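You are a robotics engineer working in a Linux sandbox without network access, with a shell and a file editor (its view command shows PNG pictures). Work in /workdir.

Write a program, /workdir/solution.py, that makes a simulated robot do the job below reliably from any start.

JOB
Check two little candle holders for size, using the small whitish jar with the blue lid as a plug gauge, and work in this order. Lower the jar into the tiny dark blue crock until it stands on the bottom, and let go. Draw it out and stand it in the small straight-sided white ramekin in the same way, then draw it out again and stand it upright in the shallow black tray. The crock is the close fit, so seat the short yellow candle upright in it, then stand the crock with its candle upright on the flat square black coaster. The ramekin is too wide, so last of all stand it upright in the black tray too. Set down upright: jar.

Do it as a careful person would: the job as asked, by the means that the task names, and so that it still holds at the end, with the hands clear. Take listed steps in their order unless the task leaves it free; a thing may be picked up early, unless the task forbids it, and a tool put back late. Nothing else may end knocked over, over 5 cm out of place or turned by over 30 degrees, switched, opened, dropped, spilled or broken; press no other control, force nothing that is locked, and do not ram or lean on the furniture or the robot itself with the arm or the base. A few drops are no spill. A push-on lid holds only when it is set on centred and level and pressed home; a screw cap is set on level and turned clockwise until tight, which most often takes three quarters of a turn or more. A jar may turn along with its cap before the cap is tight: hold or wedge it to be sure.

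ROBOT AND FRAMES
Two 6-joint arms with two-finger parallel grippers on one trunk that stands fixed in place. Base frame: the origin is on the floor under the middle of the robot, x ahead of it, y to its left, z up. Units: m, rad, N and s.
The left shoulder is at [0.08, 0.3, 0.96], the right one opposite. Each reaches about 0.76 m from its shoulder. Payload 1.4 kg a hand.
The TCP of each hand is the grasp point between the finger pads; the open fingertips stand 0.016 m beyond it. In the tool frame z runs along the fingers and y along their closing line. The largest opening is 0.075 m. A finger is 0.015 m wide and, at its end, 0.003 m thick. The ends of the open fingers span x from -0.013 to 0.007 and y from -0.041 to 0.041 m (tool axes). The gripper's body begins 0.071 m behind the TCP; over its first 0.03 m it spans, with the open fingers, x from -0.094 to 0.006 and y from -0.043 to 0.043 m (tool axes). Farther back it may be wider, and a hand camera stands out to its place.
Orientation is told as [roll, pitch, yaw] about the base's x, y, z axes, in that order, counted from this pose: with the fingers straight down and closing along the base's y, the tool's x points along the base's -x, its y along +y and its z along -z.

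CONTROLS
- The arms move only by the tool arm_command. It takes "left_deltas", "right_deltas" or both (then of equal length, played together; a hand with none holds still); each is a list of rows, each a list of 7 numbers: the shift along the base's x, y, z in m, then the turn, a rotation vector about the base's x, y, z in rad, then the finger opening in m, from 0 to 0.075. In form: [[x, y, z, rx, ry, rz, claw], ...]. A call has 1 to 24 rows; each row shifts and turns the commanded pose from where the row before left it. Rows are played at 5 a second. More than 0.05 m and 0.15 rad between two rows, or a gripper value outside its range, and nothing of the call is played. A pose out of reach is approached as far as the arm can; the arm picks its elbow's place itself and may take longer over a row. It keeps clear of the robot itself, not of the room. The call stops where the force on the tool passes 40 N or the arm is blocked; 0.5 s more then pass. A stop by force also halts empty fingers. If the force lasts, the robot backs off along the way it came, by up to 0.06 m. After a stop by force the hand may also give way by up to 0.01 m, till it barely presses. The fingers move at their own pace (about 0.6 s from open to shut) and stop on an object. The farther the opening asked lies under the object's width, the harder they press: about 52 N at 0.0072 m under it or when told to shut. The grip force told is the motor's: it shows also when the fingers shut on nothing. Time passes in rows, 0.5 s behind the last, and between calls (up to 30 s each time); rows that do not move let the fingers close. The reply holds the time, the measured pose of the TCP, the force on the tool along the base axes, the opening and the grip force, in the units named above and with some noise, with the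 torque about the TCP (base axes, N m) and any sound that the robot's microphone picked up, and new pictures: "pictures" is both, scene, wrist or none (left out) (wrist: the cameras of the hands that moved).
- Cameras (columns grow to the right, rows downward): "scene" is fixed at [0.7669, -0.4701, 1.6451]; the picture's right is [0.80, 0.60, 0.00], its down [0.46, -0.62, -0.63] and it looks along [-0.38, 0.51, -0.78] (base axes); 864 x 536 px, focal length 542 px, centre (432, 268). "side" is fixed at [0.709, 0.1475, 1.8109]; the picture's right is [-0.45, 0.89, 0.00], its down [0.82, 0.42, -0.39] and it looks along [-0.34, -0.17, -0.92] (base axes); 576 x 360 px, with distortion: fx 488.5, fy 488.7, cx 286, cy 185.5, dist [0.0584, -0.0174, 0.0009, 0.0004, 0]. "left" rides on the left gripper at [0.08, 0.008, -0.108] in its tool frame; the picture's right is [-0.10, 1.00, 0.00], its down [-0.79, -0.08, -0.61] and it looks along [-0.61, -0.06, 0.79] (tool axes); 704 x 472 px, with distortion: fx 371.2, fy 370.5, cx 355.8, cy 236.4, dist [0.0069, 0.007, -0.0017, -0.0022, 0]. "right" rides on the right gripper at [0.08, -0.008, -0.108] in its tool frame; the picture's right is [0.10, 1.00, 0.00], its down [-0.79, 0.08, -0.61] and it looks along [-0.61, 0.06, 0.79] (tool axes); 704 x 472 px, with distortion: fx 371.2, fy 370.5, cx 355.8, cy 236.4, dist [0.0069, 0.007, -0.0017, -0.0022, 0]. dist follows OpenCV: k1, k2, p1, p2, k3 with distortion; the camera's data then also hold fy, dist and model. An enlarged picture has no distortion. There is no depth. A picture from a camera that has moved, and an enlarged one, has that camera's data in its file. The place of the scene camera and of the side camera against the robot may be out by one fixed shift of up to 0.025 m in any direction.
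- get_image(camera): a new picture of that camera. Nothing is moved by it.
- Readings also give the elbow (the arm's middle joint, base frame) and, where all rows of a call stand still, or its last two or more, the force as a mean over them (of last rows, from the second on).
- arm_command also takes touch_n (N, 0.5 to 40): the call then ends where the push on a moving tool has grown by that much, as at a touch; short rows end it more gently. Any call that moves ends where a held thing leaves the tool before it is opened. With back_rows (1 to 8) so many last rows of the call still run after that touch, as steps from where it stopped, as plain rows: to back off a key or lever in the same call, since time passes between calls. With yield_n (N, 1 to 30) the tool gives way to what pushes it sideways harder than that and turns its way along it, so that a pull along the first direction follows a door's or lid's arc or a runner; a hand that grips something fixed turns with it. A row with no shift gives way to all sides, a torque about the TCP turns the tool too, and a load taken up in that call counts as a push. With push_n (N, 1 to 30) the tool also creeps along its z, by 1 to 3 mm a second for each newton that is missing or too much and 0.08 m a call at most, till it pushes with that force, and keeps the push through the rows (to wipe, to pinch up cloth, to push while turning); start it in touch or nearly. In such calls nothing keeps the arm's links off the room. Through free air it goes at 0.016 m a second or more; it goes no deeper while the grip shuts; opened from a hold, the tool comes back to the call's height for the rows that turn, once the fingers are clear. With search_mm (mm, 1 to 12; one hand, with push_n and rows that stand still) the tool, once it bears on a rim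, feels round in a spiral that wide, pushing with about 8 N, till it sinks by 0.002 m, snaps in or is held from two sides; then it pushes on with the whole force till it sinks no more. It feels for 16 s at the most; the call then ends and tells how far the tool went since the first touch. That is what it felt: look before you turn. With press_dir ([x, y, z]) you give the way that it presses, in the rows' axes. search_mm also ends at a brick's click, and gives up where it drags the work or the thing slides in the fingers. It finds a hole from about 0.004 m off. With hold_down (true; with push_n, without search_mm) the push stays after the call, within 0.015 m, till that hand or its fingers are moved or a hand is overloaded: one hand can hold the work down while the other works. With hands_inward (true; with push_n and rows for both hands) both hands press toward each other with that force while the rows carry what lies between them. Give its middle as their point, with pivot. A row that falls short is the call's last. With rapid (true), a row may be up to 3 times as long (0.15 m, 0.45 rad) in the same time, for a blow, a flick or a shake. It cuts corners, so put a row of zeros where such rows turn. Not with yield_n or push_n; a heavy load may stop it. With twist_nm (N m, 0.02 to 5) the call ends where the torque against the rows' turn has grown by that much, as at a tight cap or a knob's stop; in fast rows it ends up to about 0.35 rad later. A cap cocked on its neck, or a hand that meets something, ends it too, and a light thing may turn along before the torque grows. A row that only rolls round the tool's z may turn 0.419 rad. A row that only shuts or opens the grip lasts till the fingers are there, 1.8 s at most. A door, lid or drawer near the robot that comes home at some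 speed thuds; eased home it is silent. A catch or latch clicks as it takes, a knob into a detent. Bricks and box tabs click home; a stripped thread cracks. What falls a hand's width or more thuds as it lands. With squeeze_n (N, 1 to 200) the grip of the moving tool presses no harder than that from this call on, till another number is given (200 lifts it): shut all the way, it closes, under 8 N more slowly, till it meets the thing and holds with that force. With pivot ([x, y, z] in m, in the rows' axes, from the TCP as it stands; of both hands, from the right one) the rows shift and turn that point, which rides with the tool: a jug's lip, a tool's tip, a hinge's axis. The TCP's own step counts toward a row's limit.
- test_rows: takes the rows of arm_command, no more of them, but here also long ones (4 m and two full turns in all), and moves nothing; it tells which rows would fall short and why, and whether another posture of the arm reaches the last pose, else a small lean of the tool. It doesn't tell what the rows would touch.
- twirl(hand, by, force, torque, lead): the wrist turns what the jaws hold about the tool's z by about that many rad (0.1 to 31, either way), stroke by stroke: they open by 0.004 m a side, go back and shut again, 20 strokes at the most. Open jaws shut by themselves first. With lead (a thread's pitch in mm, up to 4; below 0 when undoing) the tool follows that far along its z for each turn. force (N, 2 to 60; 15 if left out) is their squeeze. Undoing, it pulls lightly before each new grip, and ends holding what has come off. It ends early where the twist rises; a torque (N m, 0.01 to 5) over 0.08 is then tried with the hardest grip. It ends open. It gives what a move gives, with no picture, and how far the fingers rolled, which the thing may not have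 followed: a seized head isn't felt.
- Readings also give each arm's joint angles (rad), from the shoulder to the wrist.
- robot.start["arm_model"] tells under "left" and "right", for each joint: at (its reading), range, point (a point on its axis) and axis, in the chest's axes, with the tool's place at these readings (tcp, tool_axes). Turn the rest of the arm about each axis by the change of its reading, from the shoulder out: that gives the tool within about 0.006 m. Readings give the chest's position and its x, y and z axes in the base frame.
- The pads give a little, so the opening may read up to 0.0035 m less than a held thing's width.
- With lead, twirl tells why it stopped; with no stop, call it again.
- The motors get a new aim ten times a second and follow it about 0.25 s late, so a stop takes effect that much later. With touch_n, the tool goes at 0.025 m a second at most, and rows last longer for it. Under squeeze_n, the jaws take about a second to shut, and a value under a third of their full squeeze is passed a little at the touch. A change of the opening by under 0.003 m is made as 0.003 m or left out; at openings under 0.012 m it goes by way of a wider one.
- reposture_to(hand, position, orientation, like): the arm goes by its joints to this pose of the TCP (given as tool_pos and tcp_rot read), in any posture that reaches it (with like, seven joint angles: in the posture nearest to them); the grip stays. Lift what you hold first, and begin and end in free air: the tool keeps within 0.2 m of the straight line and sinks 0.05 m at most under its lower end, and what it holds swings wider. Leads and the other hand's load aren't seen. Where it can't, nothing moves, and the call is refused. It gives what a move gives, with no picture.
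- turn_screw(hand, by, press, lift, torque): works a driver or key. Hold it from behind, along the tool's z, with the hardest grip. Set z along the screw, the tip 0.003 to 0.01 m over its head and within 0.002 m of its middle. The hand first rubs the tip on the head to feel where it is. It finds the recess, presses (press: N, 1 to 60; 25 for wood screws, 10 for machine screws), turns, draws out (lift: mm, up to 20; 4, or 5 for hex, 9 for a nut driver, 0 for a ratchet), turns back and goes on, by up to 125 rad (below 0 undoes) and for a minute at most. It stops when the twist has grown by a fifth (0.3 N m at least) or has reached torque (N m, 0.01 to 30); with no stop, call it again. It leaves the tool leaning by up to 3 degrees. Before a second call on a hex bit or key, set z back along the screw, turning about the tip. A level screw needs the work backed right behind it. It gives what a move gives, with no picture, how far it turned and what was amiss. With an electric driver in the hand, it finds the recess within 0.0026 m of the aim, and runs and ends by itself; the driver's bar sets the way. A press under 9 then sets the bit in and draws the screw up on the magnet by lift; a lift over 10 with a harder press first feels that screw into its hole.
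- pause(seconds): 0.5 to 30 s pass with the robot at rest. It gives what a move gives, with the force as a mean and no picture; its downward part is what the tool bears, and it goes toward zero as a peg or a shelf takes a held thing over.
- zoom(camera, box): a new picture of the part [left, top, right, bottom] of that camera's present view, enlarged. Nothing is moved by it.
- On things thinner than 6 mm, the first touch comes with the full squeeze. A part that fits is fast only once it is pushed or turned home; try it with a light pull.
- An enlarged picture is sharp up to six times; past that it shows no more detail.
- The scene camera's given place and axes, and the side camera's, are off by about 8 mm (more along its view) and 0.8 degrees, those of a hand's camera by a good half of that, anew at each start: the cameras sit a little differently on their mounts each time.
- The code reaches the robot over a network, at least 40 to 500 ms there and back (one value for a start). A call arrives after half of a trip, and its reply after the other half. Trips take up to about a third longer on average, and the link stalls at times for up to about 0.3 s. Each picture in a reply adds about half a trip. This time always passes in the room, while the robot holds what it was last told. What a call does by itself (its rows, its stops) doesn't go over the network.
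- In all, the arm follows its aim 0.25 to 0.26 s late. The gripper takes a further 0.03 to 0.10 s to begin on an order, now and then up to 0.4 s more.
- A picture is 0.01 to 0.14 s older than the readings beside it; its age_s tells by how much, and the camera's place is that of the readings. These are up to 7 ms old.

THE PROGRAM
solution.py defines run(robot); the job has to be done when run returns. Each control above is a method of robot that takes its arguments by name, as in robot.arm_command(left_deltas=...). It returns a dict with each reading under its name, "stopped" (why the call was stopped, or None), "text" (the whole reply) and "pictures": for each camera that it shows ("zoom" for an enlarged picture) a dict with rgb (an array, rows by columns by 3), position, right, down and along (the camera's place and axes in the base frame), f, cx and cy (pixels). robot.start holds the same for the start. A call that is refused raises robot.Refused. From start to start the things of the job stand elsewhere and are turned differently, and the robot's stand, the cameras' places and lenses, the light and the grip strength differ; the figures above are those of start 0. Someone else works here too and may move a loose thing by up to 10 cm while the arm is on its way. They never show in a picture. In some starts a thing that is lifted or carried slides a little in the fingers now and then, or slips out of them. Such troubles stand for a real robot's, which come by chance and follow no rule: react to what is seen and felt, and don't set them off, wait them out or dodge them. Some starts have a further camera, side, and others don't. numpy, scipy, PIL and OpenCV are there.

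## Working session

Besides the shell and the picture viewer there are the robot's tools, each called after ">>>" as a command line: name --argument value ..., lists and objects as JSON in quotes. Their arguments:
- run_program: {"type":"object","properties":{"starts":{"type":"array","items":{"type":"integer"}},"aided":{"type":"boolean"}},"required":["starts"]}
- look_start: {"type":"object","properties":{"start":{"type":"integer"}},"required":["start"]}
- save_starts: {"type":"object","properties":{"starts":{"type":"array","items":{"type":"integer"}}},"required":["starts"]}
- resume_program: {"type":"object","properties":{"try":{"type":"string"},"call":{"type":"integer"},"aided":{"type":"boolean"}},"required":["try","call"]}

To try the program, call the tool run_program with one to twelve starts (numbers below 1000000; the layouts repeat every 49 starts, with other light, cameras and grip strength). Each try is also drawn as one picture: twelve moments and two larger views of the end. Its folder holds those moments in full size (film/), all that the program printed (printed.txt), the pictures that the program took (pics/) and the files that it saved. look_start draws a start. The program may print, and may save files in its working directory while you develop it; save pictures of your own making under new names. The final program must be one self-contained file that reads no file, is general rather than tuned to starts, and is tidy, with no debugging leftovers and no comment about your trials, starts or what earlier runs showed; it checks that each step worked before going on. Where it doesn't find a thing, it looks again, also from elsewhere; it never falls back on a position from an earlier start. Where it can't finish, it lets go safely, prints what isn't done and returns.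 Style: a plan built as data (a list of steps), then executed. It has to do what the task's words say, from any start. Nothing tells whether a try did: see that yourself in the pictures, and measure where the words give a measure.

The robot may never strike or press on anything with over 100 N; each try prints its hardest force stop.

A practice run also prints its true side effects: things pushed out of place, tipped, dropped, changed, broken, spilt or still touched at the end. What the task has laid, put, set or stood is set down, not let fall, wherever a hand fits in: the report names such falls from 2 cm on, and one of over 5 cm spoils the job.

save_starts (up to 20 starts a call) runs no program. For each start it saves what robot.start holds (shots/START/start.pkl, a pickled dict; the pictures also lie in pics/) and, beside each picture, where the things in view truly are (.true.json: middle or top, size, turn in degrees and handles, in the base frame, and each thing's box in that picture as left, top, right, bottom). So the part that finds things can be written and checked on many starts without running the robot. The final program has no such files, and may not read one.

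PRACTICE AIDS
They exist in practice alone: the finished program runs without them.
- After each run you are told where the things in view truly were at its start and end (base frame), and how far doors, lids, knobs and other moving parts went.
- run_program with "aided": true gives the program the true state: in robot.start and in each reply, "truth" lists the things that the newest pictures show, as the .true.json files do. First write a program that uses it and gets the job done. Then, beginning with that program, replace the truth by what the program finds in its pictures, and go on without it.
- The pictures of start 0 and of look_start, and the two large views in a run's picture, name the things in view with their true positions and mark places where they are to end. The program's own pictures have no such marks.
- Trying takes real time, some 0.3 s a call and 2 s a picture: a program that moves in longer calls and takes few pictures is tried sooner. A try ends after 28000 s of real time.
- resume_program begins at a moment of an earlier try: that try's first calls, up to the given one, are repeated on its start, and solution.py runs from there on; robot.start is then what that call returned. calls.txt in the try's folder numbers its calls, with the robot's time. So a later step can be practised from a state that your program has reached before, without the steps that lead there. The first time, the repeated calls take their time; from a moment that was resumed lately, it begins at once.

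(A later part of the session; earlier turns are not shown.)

```bash
cd /workdir; cat src/4_bench.py; cat src/5_planner.py
```

```text
# ---------------------------------------------------------------- the map of the things

AREA = (0.05, 0.89, -0.6, 0.72)
HOLDERS = ['crock', 'ramekin', 'coaster', 'tray']
SNUG = HOLDERS[:2]
SURE = {'ramekin': 0.7, 'crock': 0.58, 'candle': 0.74, 'jar': 0.66, 'tray': 0.58, 'coaster': 0.76}
YAWS = {'tray': np.arange(20) * np.pi / 20, 'coaster': np.arange(6) * np.pi / 12}


class Bench:
    """Where the things stand that are not in a hand."""

    def __init__(self, robot):
        self.robot, self.places = robot, {}
        self.camera = View(robot.start['pictures']['scene']).pose

    def holder(self, name, place):
        """What the thing stands in or on if it is at this place; None for the table."""
        for other in HOLDERS[HOLDERS.index(name) + 1 if name in HOLDERS else 0:]:
            if other in self.places and SHAPES[other].inset(apply(inverse(self.places[other]), place[:3, 3])) > 0:
                return other

    def level(self, holder):
        return self.places[holder][2, 3] + SHAPES[holder].floor if holder else TABLE

    def rested(self, name, place):
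        return shifted(place, UP * (self.level(self.holder(name, place)) - place[2, 3]))

    def depth(self, name, place):
        """How far the thing has to rise from this place to be clear of what it stands in."""
        holder = self.holder(name, place)
        return SHAPES[holder].height - SHAPES[holder].floor if holder else 0

    def group(self, name):
        """The thing and what stands in it and goes along with it, each with its pose in the thing's frame."""
        riders = [other for other, place in self.places.items() if self.holder(other, place) == name and name in SNUG]
        return {name: np.eye(4), **{other: inverse(self.places[name]) @ self.places[other] for other in riders}}

    def carrier(self, name):
        """The thing itself, or the holder that it stands snugly in."""
        holder = self.holder(name, self.places[name]) if name else None
        return holder if holder in SNUG else name

    def put(self, group, place):
        self.places.update({name: place @ seat for name, seat in group.items()})

    def scene_view(self):
        return View(self.robot.get_image(camera='scene')['pictures']['scene'])

    def examine(self, view, camera, group, place):
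        """How well a group of things shows near a place, and where it fits the picture best."""
        name, back = next(iter(group)), inverse(camera)
        shape, others = SHAPES[name], {n: p for n, p in self.places.items() if n not in group}

        def budged(x):
            return twisted(place, np.r_[x[:3], 0, 0, x[3]], shape.middle)

        def scene(x):
            return ([(SHAPES[n], back @ budged(x) @ seat) for n, seat in group.items()]
                    + [(SHAPES[n], back @ p) for n, p in others.items()])

        reaches = (12, 9, 6, 4, 3, 2, 2) if shape.core.any() else (5, 4, 3, 2, 2)
        x, _ = fit(view, scene, range(len(group)), [0.02, 0.02, 0.015, 0.2], reaches)
        quality, shown, _ = match(view, scene(x), 0)
        ray = apply(budged(x), shape.middle) - camera[:3, 3]
        found = shifted(budged(x), -ray * x[2] / ray[2])
        taken = any(np.linalg.norm((found - p)[:2, 3]) < 0.03 and n not in HOLDERS and name not in HOLDERS
                    for n, p in others.items())
        return 0 if taken else quality * min(1, shown + 0.45), found

    def find(self, view, camera, name, box):
        """Searches a box of the table for the thing, and puts it on the map if it is surely there."""
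        group = self.group(name)
        poses = frame(UP * TABLE) @ spin(YAWS.get(name, np.zeros(1)))
        guesses = sweep(view, camera, [(SHAPES[n], seat) for n, seat in group.items()], poses, box, 5)
        found = [self.examine(view, camera, group, self.rested(name, guess)) for guess in guesses]
        quality, place = max(found, key=lambda entry: entry[0], default=(0, None))
        if quality >= SURE[name]:
            self.put(group, place)
        return quality >= SURE[name]

    def watch(self, view, camera, names, anywhere=False):
        """Brings the places of the things up to date; returns those that the picture does not show."""
        unseen = []
        for name in names:
            box = AREA
            if name in self.places:
                group, place = self.group(name), self.places[name]
                if self.holder(name, place) in SNUG:
                    continue
                quality, found = self.examine(view, camera, group, place)
                if quality >= SURE[name]:
                    if np.linalg.norm(twist_between(place, found) * [1, 1, 0, 0, 0, SHAPES[name].core[0]]) > 0.009:
                        self.put(group, found)
                    continue
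                if not anywhere:
                    box = np.repeat(place[:2, 3], 2) + [-0.12, 0.119, -0.12, 0.119]
            if not self.find(view, camera, name, box):
                unseen.append(name)
        return unseen

    def level_camera(self, view):
        """Corrects the scene camera's height and slant from the sizes and shapes of the things on the table."""
        names = list(self.places)

        def places(x):
            return [twisted(self.places[n], [a, b, 0, 0, 0, c]) for n, (a, b, c) in zip(names, x[6:].reshape(-1, 3))]

        def scene(x):
            back = inverse(twisted(self.camera, x[:6]))
            return [(SHAPES[n], back @ place) for n, place in zip(names, places(x))]

        x, _ = fit(view, scene, range(len(names)), [0.011] * 3 + [0.008] * 3 + [0.2] * 3 * len(names), (5, 4, 3, 2, 2))
        self.camera, self.places = twisted(self.camera, x[:6]), dict(zip(names, places(x)))

    def look(self, hand, name, loose=None):
        """Takes a picture with the hand, and corrects the hand's pose, its load and the map by it.

        The named thing has to show in it. A `loose` thing is not taken to stand level on anything.
        """
        view, pose, spread = hand.view(), hand.pose, hand.spread()
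        back = inverse(pose @ hand.mount)
        near = [n for n, place in self.places.items() if n == name or self.within_view(view, n, back @ place)]
        root = self.carrier(name)
        names, held = list(hand.load) + near, len(hand.load)
        sigma = np.concatenate([np.ones(6), [0.004, 0.001, 0.004, 0.015, 0.06, 0.015, 0.2]]
                               + [[0.004, 0.004, 0.006, 0.08, 0.08, 0.2] if n == loose else
                                  [0.003, 0.003, 0.0003, 0.001, 0.001, 0.02 if n in YAWS else 0.2] for n in near])

        def load(x):
            slip = twisted(np.eye(4), x[6:12])
            return {n: slip @ seat @ spin(x[12]) for n, seat in hand.load.items()}

        def places(x):
            return {n: twisted(self.places[n], t, SHAPES[n].middle) for n, t in zip(near, x[13:].reshape(-1, 6))}

        def scene(x):
            back = inverse(twisted(pose, spread @ x[:6]) @ hand.mount)
            return ([(SHAPES[n], inverse(hand.mount) @ seat) for n, seat in load(x).items()]
                    + [(SHAPES[n], back @ place) for n, place in places(x).items()])

        x, target = np.zeros(len(sigma)), [names.index(n) for n in self.group(root) if n in names]
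        for wanted in range(held), target:
            if wanted:
                x = seek(view, scene, wanted, sigma, x)
        x, _ = fit(view, scene, range(len(names)), sigma, (8, 5, 3), x)
        agreeing = [k for k in range(len(names)) if k < held or k in target or match(view, scene(x), k).quality > 0.4]
        x, doubt = fit(view, scene, agreeing, sigma, (3, 2, 2), x)
        matches = dict(zip(names, (match(view, scene(x), k) for k in range(len(names)))))
        for n in names[:min(held, 1)] + [name] * bool(name):
            if max(matches[n].quality, 0.6 * matches[n].edges) < 0.35:
                raise Setback(f'the {hand.side} hand does not see the {n} where it should be')
        hand.learn(x[:6], doubt[:6, :6])
        hand.load = load(x)
        self.places.update(places(x))

    @staticmethod
    def within_view(view, name, pose):
        middle = apply(pose, SHAPES[name].middle)
        margin = view.focal[0] * SHAPES[name].radius / max(middle[2], 0.05)
        return middle[2] > 0.03 and (np.abs(view.pixels(middle) - view.size / 2) < view.size / 2 + margin).all()


# ---------------------------------------------------------------- choosing grips and ways

PINCH = 0.007
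GRIP_HEIGHTS = {'jar': [0.067], 'candle': [0.047], 'crock': [0.044, 0.052], 'ramekin': [0.024, 0.03]}
TILTS = np.radians(np.arange(20, 70, 5))
HEADINGS = np.radians(np.arange(-180, 180, 10))
FINGER_POINTS = mm([(6, 0, 16), (6, 3, 16), (-8, 3, 16), (6, 5, 3), (-14, 5, 3), (6, 8, -12), (-28, 8, -12),
                    (6, 15, -30), (6, 0, -30), (-45, 12, -30), (6, 25, -52), (6, 0, -52)])
BODY_POINTS = mm([(6, y, z) for y in (-60, -40, -20, 0, 20, 40, 60) for z in (-65, -98)]
                 + [(-94, y, -70) for y in (-43, 0, 43)] + [(x, 0, -135) for x in (5, 25, 45, 65)]
                 + [(-10, 0, -170), (-10, 0, -210), (-44, 40, -170), (-44, -40, -170)])
CAMERA_POINTS = mm([(x, y, z) for x in (-13, 13) for y in (-13, 13) for z in (2, -26)] + [(0, -13, -12)])
UNWORKABLE = 50
DETOUR = 5
Move = namedtuple('Move', 'effort hand name seat holder spot')


def seat_for(tilt, height):
    """The pose, in the tool's frame, of a thing that is pinched at this height by fingers tilted from its axis."""
    return inverse(frame(UP * height, turn([0, -tilt, 0]) @ DOWN) @ frame(-UP * PINCH))


def stance(place, heading, seat):
    """The tool's pose at which a thing in this seat is at this place, with the hand turned to the heading."""
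    grip = inverse(seat)
    return frame(place[:3, 3]) @ spin(heading - np.arctan2(-grip[0, 1], grip[1, 1])) @ grip


def stood_off(tools, back, up):
    return shifted(tools, back * unit(np.cross(UP, tools[..., :3, 1])) + up * UP)


def strain(room, plenty):
    """The cost of having so little room; it is prohibitive where there is none."""
    return 6 * ramp(room, plenty, 0) ** 2 + (room < 0.002) * (UNWORKABLE - 1000 * room)


class Planner:
    def __init__(self, bench, hands):
        self.bench, self.hands = bench, hands

    def clearance(self, tools, points, apart_from):
        """How near the points, given in the tool's frame, come to the table, the arms' feet or the things."""
        points = apply(tools, points).astype(np.float32)
        gaps = points[..., 2] - TABLE
        for hand in self.hands:
            gaps = np.minimum(gaps, np.linalg.norm((points - hand.base)[..., :2], axis=-1) - 0.06)
        for name, place in self.bench.places.items():
            if name not in apart_from:
                gaps = np.minimum(gaps, SHAPES[name].distance(apply(inverse(place), points)))
        return gaps.min(-1)

    @staticmethod
    def body(hand):
        return np.r_[BODY_POINTS, apply(hand.mount, CAMERA_POINTS)]

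    def efforts(self, hand, name, place, seat, depth, moved=()):
        """For each heading, the cost of taking the thing from this place, or of setting it down there."""
        group, holder = list(self.bench.group(name)) + list(moved), self.bench.holder(name, place)
        tools = stance(place, HEADINGS, seat)
        tools = np.array([stood_off(tools, back, up) for back, up in ((0, 0), (0, depth + 0.014), (0.06, depth + 0.03))])
        joints = hand.posture(hand.as_read(tools, 1))
        cost = strain(joints.spare.min(0), 0.03)
        cost += (joints.angles[0, :, 4] - np.pi / 2) ** 2 + 0.3 * joints.angles[0, :, 5] ** 2
        near = cost < max(2 * UNWORKABLE, cost.min() + 1)
        fingers = self.clearance(tools[:, near], np.concatenate(both_fingers(FINGER_POINTS, OPEN)),
                                 group + [holder] * (holder in SNUG))
        body = self.clearance(tools[:, near], self.body(hand), group)
        cost[near] += strain(fingers.min(0), 0.012) + strain(body.min(0), 0.025)
        cost[~near] += 2 * UNWORKABLE
        return cost

    def heading(self, hand, name, place, seat):
        cost = self.efforts(hand, name, place, seat, self.bench.depth(name, place))
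        if cost.min() >= UNWORKABLE:
            raise Setback(f'the {hand.side} hand has no room to work with the {name} there')
        return HEADINGS[cost.argmin()]

    def grips(self, name):
        """The ways to hold the thing: hand, seat and awkwardness."""
        return [(hand, seat_for(tilt, height), ((tilt - 0.5) / 0.45) ** 2 + 0.7 * rank)
                for hand in self.hands for tilt in TILTS for rank, height in enumerate(GRIP_HEIGHTS[name])]

    def costs(self, name, place, grips, depth=None, moved=()):
        depth = self.bench.depth(name, place) if depth is None else depth
        return np.array([self.efforts(hand, name, place, seat, depth, moved).min() + awkward / 2
                         for hand, seat, awkward in grips])

    def goal(self, holder, spot):
        """The place at a spot on the floor of a holder, or of the table."""
        position = apply(self.bench.places[holder], spot) if holder else spot
        return frame([*position[:2], self.bench.level(holder)])

    def room_at(self, name, place, holder):
        """How far the thing would stand from all the others."""
        centre = place[:3, 3] + UP * 0.004
        gaps = [SHAPES[other].off_axis(apply(inverse(there), centre)) - SHAPES[other].rim
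                for other, there in self.bench.places.items() if other != holder and other not in self.bench.group(name)]
        return min(gaps) - SHAPES[name].radius

    def spots(self, name, holder):
        """The spots where the thing may be stood on the holder, or on the table among the other things."""
        if holder == 'tray':
            spots = [np.array([x, y, 0]) for x in (-0.065, -0.045, 0, 0.045, 0.065) for y in (-0.012, 0, 0.012)]
            spots = [spot for spot in spots if SHAPES[holder].inset(spot) > SHAPES[name].radius + 0.012]
        elif holder:
            return [np.zeros(3)]
        else:
            hull = cv2.convexHull(np.float32([place[:2, 3] for place in self.bench.places.values()]))
            grid = np.mgrid[AREA[0]:AREA[1]:0.03, AREA[2]:AREA[3]:0.03].reshape(2, -1).T
            spots = [np.r_[xy, 0] for xy in grid if cv2.pointPolygonTest(hull, tuple(xy), True) > 0.015]
        return [spot for spot in spots if self.room_at(name, self.goal(holder, spot), holder) > 0.025]

    def crowding(self, step, spot):
        """The cost of setting down the thing that comes later, with this step's thing standing at the spot."""
        if not step.leave_room_for:
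            return 0
        later, before = step.leave_room_for, dict(self.bench.places)
        self.bench.places[step.thing] = self.goal(step.onto, spot)
        grips = [(hand, seat_for(0.75, GRIP_HEIGHTS[later][0]), 0) for hand in self.hands]
        cost = min([self.costs(later, self.goal(step.onto, other), grips).min()
                    for other in self.spots(later, step.onto)], default=UNWORKABLE)
        self.bench.places = before
        return min(cost, 10)

    def next_move(self, step):
        """The best move toward the end of a step: straight there, or first bringing a thing within easier reach."""
        name, holder, grips = step.thing, step.onto, self.grips(step.thing)
        spots = self.spots(name, holder)
        if not spots:
            raise Setback(f'the {holder} has no room for the {name}')
        take = self.costs(name, self.bench.places[name], grips)
        give = np.array([self.costs(name, self.goal(holder, spot), grips) + self.crowding(step, spot) for spot in spots])
        at, grip = np.unravel_index((take + give).argmin(), give.shape)
        moves = [Move(take[grip] + give[at, grip], *grips[grip][:1], name, grips[grip][1], holder, spots[at])]
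        if moves[0].effort > DETOUR + 3:
            for spot in self.spots(name, None):
                there = self.costs(name, self.goal(None, spot), grips)
                hand, seat, _ = grips[(take + there).argmin()]
                moves.append(Move(DETOUR + (take + there).min() + (there + give).min(), hand, name, seat, None, spot))
        if moves[0].effort > DETOUR + 3 and holder in SNUG:
            holds, shape = self.grips(holder), SHAPES[holder]
            fetch = self.costs(holder, self.bench.places[holder], holds)
            for spot in self.spots(holder, None):
                there = self.goal(None, spot)
                bring = fetch + self.costs(holder, there, holds)
                after = take + self.costs(name, shifted(there, UP * shape.floor), grips, shape.height - shape.floor, [holder])
                hand, seat, _ = holds[bring.argmin()]
                moves.append(Move(DETOUR + bring.min() + after.min(), hand, holder, seat, None, spot))
        return min(moves, key=lambda move: move.effort)

    def route(self, hand, end):
        """Poses from where the hand is to the end that keep it and its load clear of everything."""
        start, random = hand.pose, np.random.default_rng(0)
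        t = np.linspace(0, 1, 21)[1:]
        straight = twisted(start, np.outer(t, twist_between(start, end)))
        bumps = np.array([np.interp(t, [0, 0.2, 0.5, 0.8, 1], np.eye(5)[k]) for k in (1, 2, 3)]).T
        rings = [apply(seat, SHAPES[name].grid[1:-1:2, ::3].reshape(-1, 3)) for name, seat in hand.load.items()]
        points = np.concatenate([self.body(hand), *both_fingers(FINGER_POINTS, hand.opening), *rings])
        margin = 0.03 if hand.looks else 0.06

        def ways(offsets):
            twists = np.zeros((len(offsets), len(t), 6))
            twists[..., [0, 1, 2, 5]] = bumps @ offsets
            return twisted(straight, twists)

        def cost(tools):
            steps = np.diff(tools[..., :3, 3], axis=1, prepend=np.tile(start[:3, 3], (len(tools), 1, 1)))
            lengths = np.linalg.norm(steps, axis=-1)
            risk = strain(self.clearance(tools, points, ()), margin) + strain(hand.posture(hand.as_read(tools, 1)).spare, 0.02)
            return (risk * (0.01 + lengths)).sum(1) + 0.3 * lengths.sum(1) + 2 * (lengths ** 2).sum(1)

        best, spread = np.zeros((3, 4)), np.array([0.04, 0.04, 0.04, 0.15])
        pull = np.r_[unit((hand.base - start[:3, 3] / 2 - end[:3, 3] / 2) * [1, 1, 0]), 0]
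        tries = np.array([np.tile(pull * back + [0, 0, up, 0], (3, 1))
                          for back in np.arange(-0.04, 0.2, 0.04) for up in np.arange(0, 0.15, 0.02)])
        for shrink in (1, 0.7, 0.5, 0.35, 0.2, 0.1):
            best = tries[cost(ways(tries)).argmin()]
            tries = np.r_[best[None], best + random.normal(size=(50, 3, 4)) * spread * shrink]
        tools = ways(best[None])[0]
        if self.clearance(tools[1:-1], points, ()).min() < 0:
            raise Setback(f'the {hand.side} hand finds no clear way')
        return tools
```

```bash
cd /workdir; cat src/6_work.py; cat dev/hook.py; cat dev/lib.py; cat dev/tp.py
```

```text
# ---------------------------------------------------------------- doing the job

PARKING_TURNS = np.radians([70, 35, 0, 100])
WIDTHS = {'jar': (0.032, 0.045), 'candle': (0.033, 0.043), 'crock': (0.049, 0.058), 'ramekin': (0.066, 0.074)}
TOUCH = 20
ATTEMPTS = 8


class Worker:
    def __init__(self, robot):
        self.bench = Bench(robot)
        self.hands = [Hand(robot, side) for side in ('left', 'right')]
        self.planner = Planner(self.bench, self.hands)
        self.bench.watch(View(robot.start['pictures']['scene']), self.bench.camera, SURE)

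    # ---- getting about

    @staticmethod
    def aloft(hand, heading, distance, height):
        position = [*hand.base[:2] + distance * np.array([np.cos(heading), np.sin(heading)]), TABLE + height]
        return stance(frame(position), heading, seat_for(0.5, 0))

    def parking(self, hand, choice):
        """A pose out of the way; the first choice is the one that hides least from the scene camera."""
        eye = self.bench.camera[:3, 3]
        rays = unit(np.array([[0.5, 0, TABLE]] + [place[:3, 3] for place in self.bench.places.values()]) - eye)

        def hiding(tool):
            joints = np.r_[hand.posture(tool).points, tool[None, :3, 3]]
            arm = np.linspace(joints[:-1], joints[1:], 5).reshape(-1, 1, 3)
            return ramp(np.linalg.norm(np.cross(arm - eye, rays), axis=-1).min(0), 0.16, 0.04).sum()

        poses = [self.aloft(hand, angle * np.sign(hand.base[1]), 0.25, 0.17) for angle in PARKING_TURNS]
        return sorted(poses, key=hiding)[choice % len(poses)]

    def travel(self, hand, end):
        if not hand.follow(self.planner.route(hand, end)):
            raise Setback(f'the {hand.side} hand was stopped on its way')

    def park(self, hand, choice=0):
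        if hand.parked != choice:
            self.travel(hand, self.parking(hand, choice))
            hand.parked = choice

    def get_ready(self):
        """Lifts the hands over the table's edge and maps the table."""
        for hand in self.hands:
            hand.follow([shifted(hand.pose, UP * max(TABLE + 0.11 - hand.pose[2, 3], 0)), self.parking(hand, 0)])
            hand.parked = 0
        self.survey()
        self.bench.level_camera(self.bench.scene_view())

    def survey(self):
        """Finds every thing with the arms out of the way; for what stays hidden, looks again from elsewhere."""
        bench, missing = self.bench, list(SURE)
        for choice in range(3):
            for hand in self.hands:
                self.park(hand, choice)
            missing = bench.watch(bench.scene_view(), bench.camera, missing, anywhere=True)
            if not missing:
                return

    def take_bearings(self, hand, name):
        """A first look from well above the things, to learn how far the hand's readings are out."""
        x, y = self.bench.places[name][:2, 3] - hand.base[:2]
        self.travel(hand, self.aloft(hand, np.arctan2(y, x), np.clip(np.hypot(x, y) - 0.15, 0.25, 0.42), 0.14))
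        self.bench.watch(self.bench.scene_view(), self.bench.camera, list(self.bench.places))
        self.bench.look(hand, name)

    def arrive(self, hand, tool, name):
        """Goes to a pose near the named thing, and makes sure that the thing is still there."""
        bench = self.bench
        expected = bench.places.get(name)
        self.travel(hand, tool)
        bench.watch(bench.scene_view(), bench.camera, list(bench.places))
        if name and np.linalg.norm((bench.places[name] - expected)[:2, 3]) > 0.02:
            raise Setback(f'the {name} has been moved')
        bench.look(hand, name)

    # ---- taking and setting down

    def pick_up(self, hand, name, seat):
        bench = self.bench
        heading = self.planner.heading(hand, name, bench.places[name], seat)

        def short_of_it(back, up):
            return stood_off(stance(bench.places[name], heading, seat), back, up)

        self.arrive(hand, short_of_it(0.06, 0.045), name)
        for back, up in (0.025, 0.015), (0, 0):
            hand.go(short_of_it(back, up))
            bench.look(hand, name)
        hand.go(short_of_it(0, 0), within=0.002)
        hand.grip(0)
        if not WIDTHS[name][0] < hand.opening < WIDTHS[name][1]:
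            raise Setback(f'the fingers did not close on the {name}')
        group, place = bench.group(name), bench.places[name]
        depth = bench.depth(name, place)
        seat = inverse(hand.pose) @ place
        seat[1, 3] -= apply(seat, UP * GRIP_HEIGHTS[name][0])[1]
        hand.load = {other: seat @ offset for other, offset in group.items()}
        for other in group:
            del bench.places[other]
        start = hand.pose
        for up in np.linspace(0, depth + 0.018, int(depth / 0.02) + 2)[1:]:
            hand.go(shifted(start, UP * up), within=0.003)

    def set_down(self, hand, holder, spot):
        bench, planner = self.bench, self.planner
        name = next(iter(hand.load))
        heading = planner.heading(hand, name, planner.goal(holder, spot), hand.load[name])
        depth = bench.depth(name, planner.goal(holder, spot))

        def short_of_it(back, up):
            return stood_off(stance(planner.goal(holder, spot), heading, hand.load[name]), back, up)

        self.arrive(hand, short_of_it(0.06, depth + 0.025), holder)
        hand.go(short_of_it(0.025, depth + 0.013))
        bench.look(hand, holder)
        end = 0.013 if (name, holder) == ('candle', 'crock') else -0.003
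        if holder in SNUG:
            for up in (depth + 0.005, depth - 0.012):
                hand.go(short_of_it(0, up), touch_n=TOUCH)
                bench.look(hand, holder)
        if holder == 'crock':
            hand.go(short_of_it(0, 0.022), touch_n=TOUCH)
        if end < 0:
            hand.go(short_of_it(0, 0.007), within=0.002, touch_n=TOUCH)
            bench.look(hand, holder)
        hand.follow([short_of_it(0, end)], stride=0.004, touch_n=TOUCH)
        self.let_go(hand)
        bench.look(hand, name, loose=name)
        place = bench.places[name]
        if bench.holder(name, place) != holder or lean(place) > 0.15 or abs(place[2, 3] - bench.level(holder)) > 0.005:
            raise Setback(f'the {name} does not stand right')
        self.stand(bench.group(name), place)

    def stand(self, group, place):
        name = next(iter(group))
        self.bench.put(group, self.bench.rested(name, frame(place[:3, 3]) @ spin(np.arctan2(place[1, 0], place[0, 0]))))

    def let_go(self, hand):
        name, load, hand.load = next(iter(hand.load)), hand.load, {}
        self.stand({other: inverse(load[name]) @ seat for other, seat in load.items()}, hand.pose @ load[name])
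        start = hand.pose
        hand.grip(OPEN)
        hand.follow([stood_off(start, 0.01, 0.02), stood_off(start, 0.055, 0.045)], stride=0.012)

    def carry_out(self, step):
        while True:
            move = self.planner.next_move(step)
            if move.effort > UNWORKABLE:
                raise Setback(f'no hand can bring the {step.thing} to the {step.onto}')
            for hand in self.hands:
                if hand is not move.hand:
                    self.park(hand)
            if not move.hand.looks:
                self.take_bearings(move.hand, move.name)
                continue
            self.pick_up(move.hand, move.name, move.seat)
            self.set_down(move.hand, move.holder, move.spot)
            if move.holder:
                return


def run(robot):
    worker = Worker(robot)
    worker.get_ready()
    for step in PLAN:
        try:
            worker.carry_out(step)
        except Setback as setback:
            print(setback)
            return
    for hand in worker.hands:
        worker.park(hand)


# ======== development harness (not part of the final file)
import os, pickle, time, traceback
_NAME={'miniature jar':'jar','miniature blue crock':'crock','ramekin':'ramekin','votive candle':'candle','slate coaster':'coaster','black drip tray':'tray'}
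class _D: log=None; n=0; truth={}; pic=None; calls=0; t=0; last=None; worker=None
def _say(*a): print(*a,file=_D.log,flush=True)
def _f(v,k=1000,d=1): return '['+' '.join('%.*f'%(d,x*k) for x in np.ravel(v))+']'
class _Robot:
    def __init__(s,r): s.r=r; s.start=r.start; s.Refused=r.Refused; s.note(r.start)
    def note(s,a):
        for t in a.get('truth') or []:
            if t['name'] in _NAME and 'centre' in t: _D.truth[_NAME[t['name']]]=dict(t,call=_D.calls)
    def __getattr__(s,k):
        def f(**kw):
            a=getattr(s.r,k)(**kw); _D.calls+=1; s.note(a)
            if k=='get_image': _D.pic=a['pictures'][kw['camera']]
            if k=='arm_command':
                h='left' if 'left_deltas' in kw else 'right'; rows=np.array(kw[h+'_deltas']); p=np.array(a[h+'_tool_pos'])
                _say('  c%d t%.0f %s n%d d%s got%s F%s o%.1f g%.0f %s'%(_D.calls,a['time_s'],h[0],len(rows),_f(rows[:,:3].sum(0)),_f(p-_D.last.get(h,p)),_f(a[h+'_ft_force'],1,0),a[h+'_opening']*1000,a[h+'_grip_force'],' '.join(filter(None,[str(a['stopped'] or ''),str(a.get('sound') or '')]))))
                _D.last[h]=p
                if 'reach' in a['text'] or a['stopped']: _say('  TEXT',a['text'][:300].replace('\n',' | '))
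                pickle.dump((_D.calls,h,rows,{q:w for q,w in kw.items() if 'deltas' not in q},{q:w for q,w in a.items() if q not in('pictures','truth')}),_D.moves); _D.moves.flush()
            return a
        return f
def _wrap(cls,name,before=None,after=None):
    old=getattr(cls,name)
    def new(s,*a,**k):
        c=before(s,*a,**k) if before else None
        try: r=old(s,*a,**k)
        except Setback as e:
            if after: after(s,c,e,*a,**k)
            raise
        if after: after(s,c,r,*a,**k)
        return r
    setattr(cls,name,new)
def _state(o): return pickle.dumps({k:v for k,v in o.__dict__.items() if k!='robot'})
_match=match
def match(view,items,k):
    r=_match(view,items,k); _D.seen=(view,items); return r
def _look0(b,hand,name,**k): return _state(b),_state(hand),hand.pose,dict(hand.load),time.process_time()
def _look1(b,c,r,hand,name,**k):
    _D.n+=1; pickle.dump((c[0],c[1],_D.pic,name,k,dict(_D.truth)),open('looks/%03d.pkl'%_D.n,'wb'))
    view,items=_D.seen; im=_D.pic['rgb'][...,::-1].copy(); txt=[]
    for j,(sh,p) in enumerate(items):
        n=[q for q in SHAPES if SHAPES[q] is sh]
        if not n: continue
        m=_match(view,items,j); txt.append('%s %.2f/%.1f'%(n[0][:3],*m[:2]))
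        for u in outline(view,items,j,110)[1]:
            if np.abs(u).max()<3000: cv2.circle(im,tuple(np.round(u*16).astype(int)),14,(0,0,255),-1,cv2.LINE_AA,4)
    im=im[::-1,::-1].copy(); cv2.putText(im,'%d %s'%(_D.n,name),(5,22),0,.8,(0,0,255),2); cv2.imwrite('looks/%03d.jpg'%_D.n,im)
    tw=twist_between(c[2],hand.pose); out='L%d c%d %s %s: %s | jump%s%s'%(_D.n,_D.calls,hand.side[0],name,' '.join(txt),_f(tw[:3]),_f(tw[3:],57.3))
    if hand.load:
        n=next(iter(hand.load)); sl=twist_between(c[3][n],hand.load[n]); P=hand.pose@hand.load[n]
        out+=' slip%s lean%.1f'%(_f(apply(hand.load[n],UP*SHAPES[n].height)-apply(c[3][n],UP*SHAPES[n].height)),lean(P)*57.3)
        if name and all(_D.truth.get(q,{}).get('call')==_D.calls for q in (n,name)):
            est=apply(P,SHAPES[n].middle)-apply(b.places[name],SHAPES[name].middle); tr=np.array(_D.truth[n]['centre'])-_D.truth[name]['centre']
            out+=' rel%s true%s'%(_f(est),_f(tr,1000,0))
    if k.get('loose'): out+=' z%.1f lean%.1f'%((b.places[name][2,3]-TABLE)*1000,lean(b.places[name])*57.3)
    _say(out,'%.1fs'%(time.process_time()-c[4]),'FAIL %s'%r if isinstance(r,Setback) else '')
_wrap(Bench,'look',_look0,_look1)
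def _watch1(b,c,r,view,camera,names,**k):
    moved=['%s%s'%(n,_f((b.places[n]-c[n])[:2,3],1000,0)) for n in b.places if n in c and np.abs(b.places[n]-c[n]).max()>1e-6]
    _say('W c%d unseen %s moved %s'%(_D.calls,r,moved),'maperr '+' '.join(n[:3]+_f(b.places[n][:2,3]-_D.truth[n]['centre'][:2],1000,0) for n in b.places if n in _D.truth))
_wrap(Bench,'watch',lambda b,*a,**k:dict(b.places),_watch1)
def _move1(p,c,m,step):
    if not isinstance(m,Setback): _say('MOVE',m.hand.side,m.name,'>',m.holder,_f(m.spot,1000,0),'tilt %.0f effort %.1f'%(lean(inverse(m.seat)@frame(axes=DOWN))*57.3,m.effort))
_wrap(Planner,'next_move',None,_move1)
_init=Setback.__init__
def _setback(s,*a): _init(s,*a); _say('SETBACK c%d'%_D.calls,*a)
Setback.__init__=_setback
_run=run
def run(robot):
    os.makedirs('looks',exist_ok=True); _D.log=open('dbg.txt','w'); _D.moves=open('moves.pkl','wb'); pickle.dump({q:w for q,w in robot.start.items() if q!='truth'},_D.moves); _D.n=_D.calls=0; _D.truth={}; _D.last={}
    try: _run(_Robot(robot))
    except Exception: _say(traceback.format_exc()); raise
import glob, pickle, json, numpy as np
exec(''.join(open(f).read() for f in sorted(glob.glob('/workdir/src/[0-9]_*.py'))))
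NAME={'miniature jar':'jar','miniature blue crock':'crock','ramekin':'ramekin','votive candle':'candle','slate coaster':'coaster','black drip tray':'tray'}
def load(i): return pickle.load(open(f'/workdir/shots/{i}/start.pkl','rb'))
def places(truth):
    return {NAME[a['name']]:frame([*a['centre'][:2],a['foot_top_z'][0]],turn([0,0,np.radians(a['yaw'])])) for a in truth if a['name'] in NAME and 'centre' in a}
def start_truth(i):
    P={}
    for f in glob.glob(f'/workdir/shots/{i}/pics/*.true.json'): P.update(places(json.load(open(f))['things']))
    return P
def draw(view,rgb,items):
    im=rgb[...,::-1].copy(); im[view.blocked>0]=im[view.blocked>0]//2+np.uint8([0,40,0])
    for k in range(len(items)):
        for u in outline(view,items,k,150)[1]:
            if np.abs(u).max()<3000: cv2.circle(im,tuple(np.round(u*16).astype(int)),12,(0,0,255),-1,cv2.LINE_AA,4)
    return im
from lib import *
import types,time,sys
for i in range(int(sys.argv[1]),40,2):
    rb=types.SimpleNamespace(start=load(i)); B=Bench(rb); B.places=start_truth(i); H=[Hand(rb,h) for h in ('left','right')]; pl=Planner(B,H); out=[]; t=time.time()
    for step in PLAN:
        for k in range(4):
            m=pl.next_move(step); g=pl.goal(m.holder,m.spot)
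            tilt=np.degrees(lean(inverse(m.seat)@frame(axes=DOWN)))
            a=pl.efforts(m.hand,m.name,B.places[m.name],m.seat,B.depth(m.name,B.places[m.name])).min(); b=pl.efforts(m.hand,m.name,g,m.seat,B.depth(m.name,g)).min()
            out.append('%s%s>%s%.0f:%.0f,%.0f'%(m.hand.side[0].upper(),m.name[:3],(m.holder or '___')[:3],tilt,a,b))
            B.put(B.group(m.name),g)
            if m.holder: break
    print(i,'%.0fs'%(time.time()-t),' '.join(out),flush=True)
```

View /workdir/start0/pics/000_scene.png

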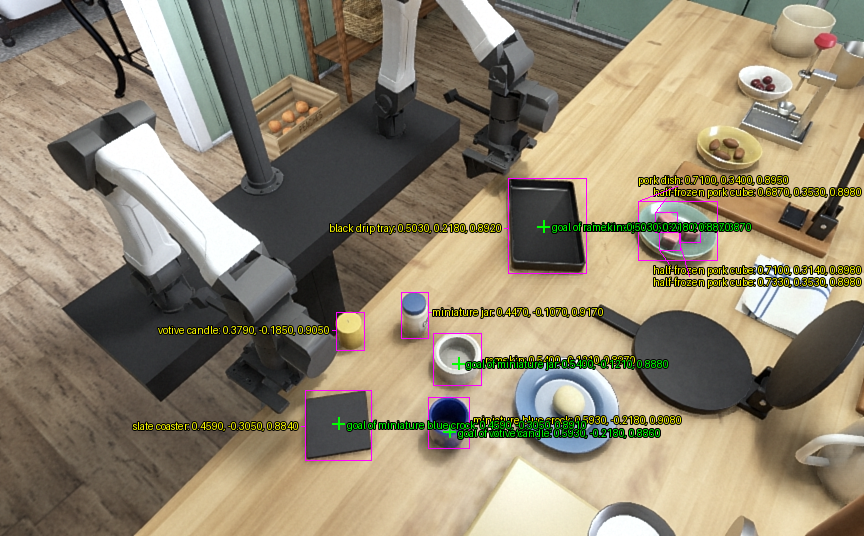

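```bash
cd /workdir; ls; ls runs 2>/dev/null | head -30; d=$(ls -d */007_start1 007_start1 2>/dev/null | head -1); echo $d; ls $d; grep -v '^  c' $d/dbg.txt | cut -c1-210 | head -70
```

```text
__pycache__
dev
pics
runs
shots
solution.py
src
start0
003_start0
004_start0
005_start2
005_start6
006_start0
007_start1
007_start2
007_start3
007_start4
007_start5
007_start6
008_start6
runs/007_start1
calls.txt
dbg.txt
film
film.png
looks
pics
printed.txt
solution.py
W c0 unseen [] moved [] maperr ram[-14 -22] cro[-17 -21] can[-13 -18] jar[-12 -19] tra[-8 -35] coa[-17 -18]
W c3 unseen [] moved [] maperr ram[-14 -22] cro[-17 -21] can[-13 -18] jar[-12 -19] tra[-8 -35] coa[-17 -18]
MOVE right jar > crock [0 0 0] tilt 55 effort 1.0
W c7 unseen [] moved [] maperr ram[-7 -5] cro[-8 -7] can[-9 -4] jar[-7 -3] tra[-5 -7] coa[-11 -7]
L1 c8 r jar: ram 0.84/0.8 cro 0.75/0.9 can 0.94/1.0 jar 0.79/1.0 tra 0.79/0.8 coa 0.75/0.7 | jump[-10.4 -5.4 2.5][-3.0 -0.8 -0.2] 0.7s 
MOVE right jar > crock [0 0 0] tilt 55 effort 1.2
W c10 unseen ['jar'] moved [] maperr ram[-4 -4] cro[-8 -8] can[-9 -4] jar[-7 -3] tra[-6 -7] coa[-13 -8]
L2 c11 r jar: ram 0.73/0.7 cro 0.83/1.0 jar 0.82/0.8 tra 0.99/0.6 | jump[-1.5 1.3 -2.8][-0.2 -0.1 -0.1] 0.3s 
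L3 c14 r jar: ram 0.83/0.5 cro 0.89/1.0 can 0.40/0.6 jar 0.75/1.0 tra 0.95/0.5 | jump[0.5 0.4 -1.5][-0.0 0.0 -0.1] 0.4s 
L4 c17 r jar: ram 0.87/0.5 cro 0.83/0.6 can 0.25/0.6 jar 0.71/1.0 tra 0.95/0.5 | jump[0.3 -0.1 -0.0][-0.0 0.0 -0.1] 0.4s 
W c23 unseen ['ramekin', 'candle'] moved [] maperr ram[1 -4] cro[-9 -7] can[-9 -3] tra[-7 -7] coa[-13 -8]
L5 c24 r crock: jar 0.82/0.7 ram 0.05/0.2 cro 0.99/0.1 | jump[1.3 0.2 -2.0][0.0 0.2 -0.1] slip[0.5 0.1 -1.9] lean2.1 rel[-58.2 -7.0 100.0] true[-57 -8 100] 0.3s 
L6 c27 r crock: jar 0.82/0.7 ram 0.10/0.2 cro 0.94/0.2 | jump[1.1 0.3 0.2][-0.0 -0.1 -0.0] slip[-0.1 0.1 0.2] lean0.3 rel[-23.0 -4.3 78.8] true[-23 -5 79] 0.3s 
L7 c30 r crock: jar 0.84/0.7 ram 0.14/0.1 cro 0.95/0.2 tra 0.00/0.0 | jump[0.7 -0.0 -0.3][0.0 0.0 -0.0] slip[-0.0 -0.1 -0.1] lean0.4 rel[0.8 0.2 69.6] true[1 0 70] 0.4s 
L8 c36 r crock: jar 0.80/0.5 ram 0.07/0.2 cro 0.95/0.5 tra 0.00/0.0 | jump[0.4 -0.3 -1.5][0.0 0.1 -0.0] slip[0.2 0.1 0.1] lean0.7 rel[0.4 -0.5 51.0] true[1 -1 52] 0.4s 
L9 c45 r crock: jar 0.75/0.4 ram 0.13/0.3 cro 0.86/0.6 tra 0.00/0.0 | jump[0.2 0.2 0.3][-0.1 -0.1 -0.1] slip[0.1 0.1 -0.2] lean0.1 rel[-0.3 -0.3 22.7] true[1 -1 23] 0.4s 
L10 c49 r jar: ram 0.19/0.5 cro 0.94/0.6 jar 0.85/0.6 | jump[-0.4 -0.6 -0.5][-0.0 0.1 -0.2] z4.9 lean0.6 0.3s 
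MOVE right jar > ramekin [0 0 0] tilt 60 effort 1.7
W c51 unseen ['ramekin', 'crock', 'candle'] moved [] maperr ram[1 -4] cro[-10 -6] can[-9 -3] tra[-7 -7] coa[-13 -8] jar[-11 -6]
L11 c52 r jar: ram 0.93/0.5 cro 0.96/0.6 jar 0.79/0.7 | jump[1.6 -0.3 0.1][0.0 -0.1 -0.7] 0.2s 
L12 c57 r jar: ram 0.68/0.4 cro 0.91/0.7 jar 0.75/0.6 | jump[-1.0 1.4 0.7][-0.1 -0.0 0.1] 0.3s 
L13 c60 r jar: ram 0.73/0.2 cro 0.88/0.7 tra 0.00/0.0 jar 0.89/0.6 | jump[0.5 -0.4 -0.1][-0.1 -0.1 -0.1] 0.3s 
W c75 unseen ['tray'] moved [] maperr ram[-2 -1] cro[-10 -8] can[-9 -3] tra[-7 -7] coa[-13 -8]
L14 c76 r ramekin: jar 0.75/0.7 ram 0.87/0.3 cro 0.25/0.8 | jump[3.6 2.4 -2.1][0.3 0.2 0.1] slip[0.4 -0.1 -1.0] lean1.1 rel[-54.5 1.9 71.3] true[-54 2 73] 0.3s 
L15 c80 r ramekin: jar 0.84/0.7 ram 0.98/0.2 cro 0.25/0.8 tra 0.00/0.0 | jump[0.4 1.2 -0.9][-0.0 -0.0 -0.0] slip[0.9 0.1 -1.9] lean1.0 rel[-25.6 3.1 67.6] true[-24 3 70] 0.4s 
L16 c83 r ramekin: jar 0.84/0.7 ram 0.98/0.2 cro 0.41/0.6 | jump[0.1 -0.5 -0.1][-0.2 -0.1 -0.2] slip[-0.1 -0.1 0.2] lean0.5 rel[0.2 -0.4 59.3] true[2 0 62] 0.3s 
L17 c86 r ramekin: jar 0.83/0.6 ram 0.93/0.5 cro 0.67/0.7 | jump[1.2 -0.1 -0.5][-0.3 0.0 -0.3] slip[0.6 0.1 -0.4] lean1.1 rel[0.6 0.3 43.3] true[2 0 47] 0.3s 
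L18 c88 r ramekin: jar 0.82/0.5 ram 0.83/0.6 cro 0.66/0.7 | jump[0.4 0.1 -0.6][-0.0 0.1 -0.1] slip[0.1 -0.0 0.0] lean1.5 rel[-0.2 0.2 33.3] true[2 0 37] 0.3s 
L19 c92 r jar: ram 0.96/0.3 cro 0.49/0.8 tra 0.00/0.0 jar 0.83/0.8 | jump[0.5 -1.3 -0.3][-0.2 -0.1 -0.2] z6.3 lean0.7 0.3s 
MOVE right jar > tray [-65 12 0] tilt 55 effort 1.3
W c94 unseen ['ramekin', 'tray'] moved [] maperr ram[-6 -3] cro[-8 -6] can[-9 -3] tra[-7 -7] coa[-13 -8] jar[-9 -3]
L20 c95 r jar: ram 0.82/0.6 cro 0.87/0.8 jar 0.75/0.8 | jump[-0.4 1.3 1.0][-0.2 0.1 0.2] 0.2s 
L21 c98 r jar: ram 0.53/0.7 cro 0.93/0.8 jar 0.89/0.8 | jump[-0.4 -0.3 1.3][0.3 -0.1 -0.0] 0.2s 
L22 c103 r jar: ram 0.51/0.7 cro 0.50/0.5 jar 0.58/0.8 | jump[0.4 -0.4 -0.5][0.3 0.2 -0.1] 0.3s 
W c112 unseen [] moved [] maperr ram[-3 -3] cro[-8 -6] can[-9 -3] tra[-7 -7] coa[-13 -8]
L23 c113 r tray: jar 0.77/0.9 tra 0.67/0.7 | jump[1.5 -4.6 -1.9][-0.7 -0.1 -0.2] slip[-0.5 0.2 0.7] lean1.1 rel[-65.4 -112.3 63.7] true[-67 -115 64] 0.4s 
L24 c116 r tray: jar 0.80/0.8 tra 0.86/0.7 | jump[0.1 -0.4 0.8][0.0 -0.0 -0.2] slip[0.1 -0.2 -0.6] lean1.0 rel[-49.2 -76.7 64.6] true[-51 -79 64] 0.3s 
L25 c121 r tray: jar 0.71/0.8 tra 0.88/0.7 | jump[-2.4 -0.2 0.7][-0.1 -0.2 0.1] slip[-0.1 -0.1 0.6] lean0.5 rel[-38.2 -56.0 37.1] true[-37 -56 36] 0.4s 
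L26 c125 r jar: tra 0.89/0.8 jar 0.80/0.9 | jump[-0.7 -1.5 0.9][0.1 -0.1 0.1] z5.9 lean0.6 0.3s 
MOVE right candle > crock [0 0 0] tilt 55 effort 1.0
W c127 unseen [] moved [] maperr ram[-3 -3] cro[-8 -6] can[-9 -3] tra[-3 -4] coa[-13 -8] jar[-6 -5]
L27 c128 r candle: ram 0.79/0.9 cro 0.76/1.0 can 0.83/1.0 tra 0.95/0.5 coa 0.82/0.5 jar 0.48/0.4 | jump[0.4 2.4 1.7][0.3 -0.2 0.1] 0.5s 
L28 c131 r candle: ram 0.36/0.3 cro 0.77/0.8 can 0.79/1.0 tra 0.81/0.4 coa 0.96/0.5 | jump[0.2 -0.3 -0.1][0.0 -0.1 0.1] 0.4s 
L29 c134 r candle: ram 0.29/0.3 cro 0.83/0.8 can 0.79/1.0 tra 0.78/0.4 coa 0.95/0.3 | jump[0.3 -0.1 0.4][-0.0 0.1 0.1] 0.4s 
W c139 unseen ['ramekin'] moved [] maperr ram[-1 -2] cro[-8 -7] tra[-3 -5] coa[-14 -8] jar[-5 -5]
L30 c140 r crock: can 0.85/0.8 ram 0.95/0.4 cro 0.92/0.6 | jump[2.1 0.4 -1.1][0.1 -0.0 -0.2] slip[-0.1 -0.1 -1.2] lean0.8 rel[-56.9 -8.9 87.2] true[-58 -11 88] 0.3s 
L31 c143 r crock: can 0.91/0.8 ram 0.97/0.3 cro 0.88/0.5 | jump[1.0 0.0 -0.6][0.0 -0.0 -0.1] slip[0.5 0.1 -0.2] lean0.1 rel[-23.6 -4.3 64.6] true[-25 -5 66] 0.3s 
L32 c146 r crock: can 0.93/0.8 cro 0.93/0.6 tra 0.00/0.0 | jump[0.6 -0.0 -0.2][0.1 -0.0 -0.0] slip[-0.1 -0.0 0.1] lean0.1 rel[1.1 0.3 55.8] true[0 -1 57] 0.3s 
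L33 c152 r crock: can 0.92/0.5 ram 0.73/0.3 cro 0.85/0.6 tra 0.00/0.0 | jump[1.0 -1.4 -0.7][-0.1 0.1 -0.1] slip[0.0 0.0 0.2] lean1.2 rel[-0.1 -1.8 34.6] true[-1 -3 36] 0.4s 
L34 c159 r candle: ram 0.93/0.4 cro 0.91/0.8 can 0.00/0.5 | jump[0.9 0.2 0.5][-0.1 -0.0 -0.0] z5.3 lean2.4 0.2s 
MOVE right crock > coaster [0 0 0] tilt 50 effort 0.7
W c161 unseen ['ramekin', 'crock'] moved [] maperr ram[-3 -2] cro[-7 -5] tra[-3 -5] coa[-14 -8] jar[-5 -5] can[-7 -4]
L35 c162 r crock: ram 0.88/0.6 cro 0.89/1.0 can 0.00/0.5 | jump[1.6 0.4 0.5][-0.1 -0.1 0.1] 0.3s 
L36 c166 r crock: ram 0.77/0.5 cro 0.91/0.9 can 0.00/0.5 | jump[0.5 1.0 -0.6][-0.0 0.2 0.0] 0.3s 
L37 c169 r crock: ram 0.75/0.3 cro 0.77/0.9 can 0.80/0.5 | jump[0.5 -0.2 0.1][-0.2 -0.3 -0.0] 0.3s 
W c177 unseen [] moved [] maperr ram[-1 -2] tra[-3 -5] coa[-14 -8] jar[-5 -5]
L38 c178 r coaster: cro 0.72/0.6 can 0.76/0.5 ram 0.81/1.0 coa 0.95/0.7 | jump[-5.0 -0.4 1.6][-0.1 0.3 -0.5] slip[-1.5 -0.2 2.4] lean0.2 rel[-65.7 -0.8 68.3] true[-66 -3 66] 0.5s 
L39 c181 r coaster: cro 0.71/0.6 can 0.74/0.5 ram 0.81/0.6 coa 0.43/0.7 | jump[-1.8 0.2 1.8][-0.3 0.2 -0.3] slip[0.5 0.0 -0.6] lean0.3 rel[-31.7 0.9 47.7] true[-25 -2 43] 0.4s 
L40 c184 r coaster: cro 0.73/0.6 can 0.71/0.5 ram 0.77/0.4 coa 0.78/0.5 | jump[3.5 -0.6 -2.1][0.2 -0.2 0.1] slip[-0.0 -0.2 0.0] lean0.5 rel[9.7 -2.4 37.6] true[9 -3 36] 0.4s 
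L41 c188 r crock: ram 0.74/0.7 coa 0.56/0.4 cro 0.93/1.0 can 0.90/0.5 | jump[1.3 1.3 -1.4][0.4 0.1 -0.2] z8.7 lean0.4 0.4s 
MOVE left ramekin > tray [45 12 0] tilt 50 effort 1.0
W c192 unseen ['tray'] moved [] maperr ram[-4 -2] tra[-3 -5] coa[-13 -7] jar[-5 -5] cro[-12 -3] can[-15 -3]
L42 c193 l ramekin: ram 0.86/1.0 tra 0.51/0.2 coa 0.43/0.5 cro 0.06/0.1 can 0.00/0.0 | jump[-0.3 0.6 -8.0][4.9 -0.9 -3.1] 0.7s 
MOVE left ramekin > tray [45 12 0] tilt 50 effort 0.9
W c195 unseen ['tray', 'jar'] moved [] maperr ram[-3 -2] tra[-4 -4] coa[-13 -8] jar[-5 -5] cro[-12 -3] can[-15 -3]
L43 c196 l ramekin: ram 0.86/1.0 coa 0.14/0.4 cro 0.50/0.6 can 0.22/0.3 | jump[0.8 -0.7 0.7][0.6 0.1 0.4] 0.4s 
L44 c201 l ramekin: ram 0.82/1.0 coa 0.01/0.3 cro 0.41/0.3 | jump[0.3 0.0 -0.4][0.2 0.1 -0.1] 0.3s 
L45 c204 l ramekin: ram 0.73/0.8 | jump[0.3 0.3 -0.5][0.1 0.1 -0.0] 0.2s 
W c209 unseen ['tray'] moved [] maperr tra[-4 -4] coa[-13 -8] jar[-5 -5] cro[-12 -3] can[-15 -3]
L46 c210 l tray: ram 0.71/0.7 tra 0.45/0.6 jar 0.59/0.9 | jump[-1.3 -3.8 -1.0][0.5 -0.4 -0.2] slip[-0.2 0.2 -1.0] lean0.4 rel[-57.2 40.2 49.2] true[-56 42 47] 0.4s 
```

```bash
cd /workdir; for s in 3 4 5 6; do echo "== $s"; grep -v '^  c' runs/007_start$s/dbg.txt | cut -c1-200 | tail -5; done; cat runs/007_start1/printed.txt | head; sed -n 1,12p runs/007_start1/calls.txt | cut -c1-200
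```

```text
== 3
L12 c63 r jar: cro 0.86/0.6 jar 0.81/0.6 | jump[0.6 2.2 0.8][-0.2 -0.0 0.0] 0.2s 
L13 c66 r jar: cro 0.80/0.8 jar 0.80/0.6 | jump[0.2 0.4 0.6][-0.0 -0.1 0.0] 0.2s 
W c76 unseen ['crock', 'candle', 'coaster'] moved [] maperr ram[6 -10] cro[8 -12] can[7 -10] tra[4 -7] coa[6 -18]
SETBACK c77 the right hand does not see the ramekin where it should be
L14 c77 r ramekin: jar 0.75/0.6 ram 0.00/0.0 tra 0.77/0.4 | jump[-0.2 1.0 1.2][-0.0 -0.1 -0.0] slip[0.0 0.0 0.0] lean1.3 rel[-46.4 -40.1 95.6] true[-46 -44 92] 0.2s FAIL the right hand does not see th
== 4
L3 c17 r jar: ram 0.78/0.6 cro 0.94/0.4 jar 0.79/0.9 tra 0.64/0.7 | jump[0.0 3.0 -0.3][-0.0 0.4 -0.0] 0.3s 
L4 c20 r jar: ram 0.18/0.6 cro 0.88/0.4 jar 0.78/0.9 tra 0.85/0.7 | jump[1.0 0.3 0.2][0.1 -0.0 0.2] 0.3s 
W c29 unseen ['tray'] moved ['ramekin[-8 2]'] maperr ram[12 14] cro[12 10] can[10 10] tra[9 8] coa[13 9]
SETBACK c30 the right hand does not see the crock where it should be
L5 c30 r crock: jar 0.78/0.8 cro 0.00/0.0 | jump[0.6 -0.3 -0.1][0.0 -0.0 0.1] slip[0.0 0.0 0.0] lean2.1 rel[-59.7 3.3 108.2] true[-58 6 108] 0.2s FAIL the right hand does not see the crock where it sh
== 5
L26 c127 l tray: jar 0.73/0.8 ram 0.80/0.5 cro 0.68/0.7 tra 0.86/0.3 | jump[0.9 1.0 -1.2][0.0 -0.0 0.2] slip[0.3 -0.1 -0.4] lean0.2 rel[-12.0 -63.4 35.5] true[-11 -61 36] 0.4s 
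L27 c131 l jar: ram 0.74/0.9 cro 0.65/0.9 tra 0.95/0.4 jar 0.79/1.0 | jump[-1.0 -1.1 -0.8][0.2 0.1 -0.1] z4.4 lean0.1 0.3s 
MOVE right candle > crock [0 0 0] tilt 45 effort 0.4
W c136 unseen ['coaster'] moved ['candle[45 35]'] maperr ram[-15 -19] cro[-17 -20] can[-20 -20] tra[-16 -13] coa[-19 -22] jar[-16 -14]
SETBACK c136 the candle has been moved
== 6
L15 c74 r ramekin: jar 0.80/0.8 ram 0.88/0.4 tra 0.98/0.3 | jump[1.1 0.3 -0.5][0.1 -0.1 0.0] slip[-0.4 0.1 1.3] lean0.7 rel[-16.9 -15.5 65.1] true[-18 -15 69] 0.3s 
L16 c78 r ramekin: jar 0.74/0.8 ram 0.64/0.2 tra 0.97/0.2 | jump[1.0 0.2 0.3][0.1 -0.0 -0.1] slip[-0.0 0.0 0.2] lean0.2 rel[1.5 0.1 61.8] true[0 1 66] 0.3s 
L17 c81 r ramekin: jar 0.77/0.7 ram 0.91/0.6 tra 0.97/0.3 | jump[0.5 1.1 0.2][0.0 -0.1 -0.1] slip[0.3 -0.0 -0.2] lean0.8 rel[-0.8 1.5 44.6] true[-2 2 48] 0.3s 
L18 c87 r ramekin: jar 0.74/0.6 ram 0.90/0.6 tra 0.93/0.4 | jump[0.5 1.0 -0.7][-0.0 0.0 -0.2] slip[0.4 -0.0 -0.2] lean1.1 rel[-1.0 0.0 29.9] true[-1 1 34] 0.3s 
SETBACK c89 the right arm is at the end of its reach
1 10.8 s arm_command
2 15.1 s arm_command
3 15.5 s get_image
4 16.2 s get_image
5 22.4 s arm_command
6 25.3 s arm_command
7 25.7 s get_image
8 26.4 s get_image
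9 32.4 s arm_command
10 32.8 s get_image
11 33.7 s get_image
12 35.9 s arm_command
```

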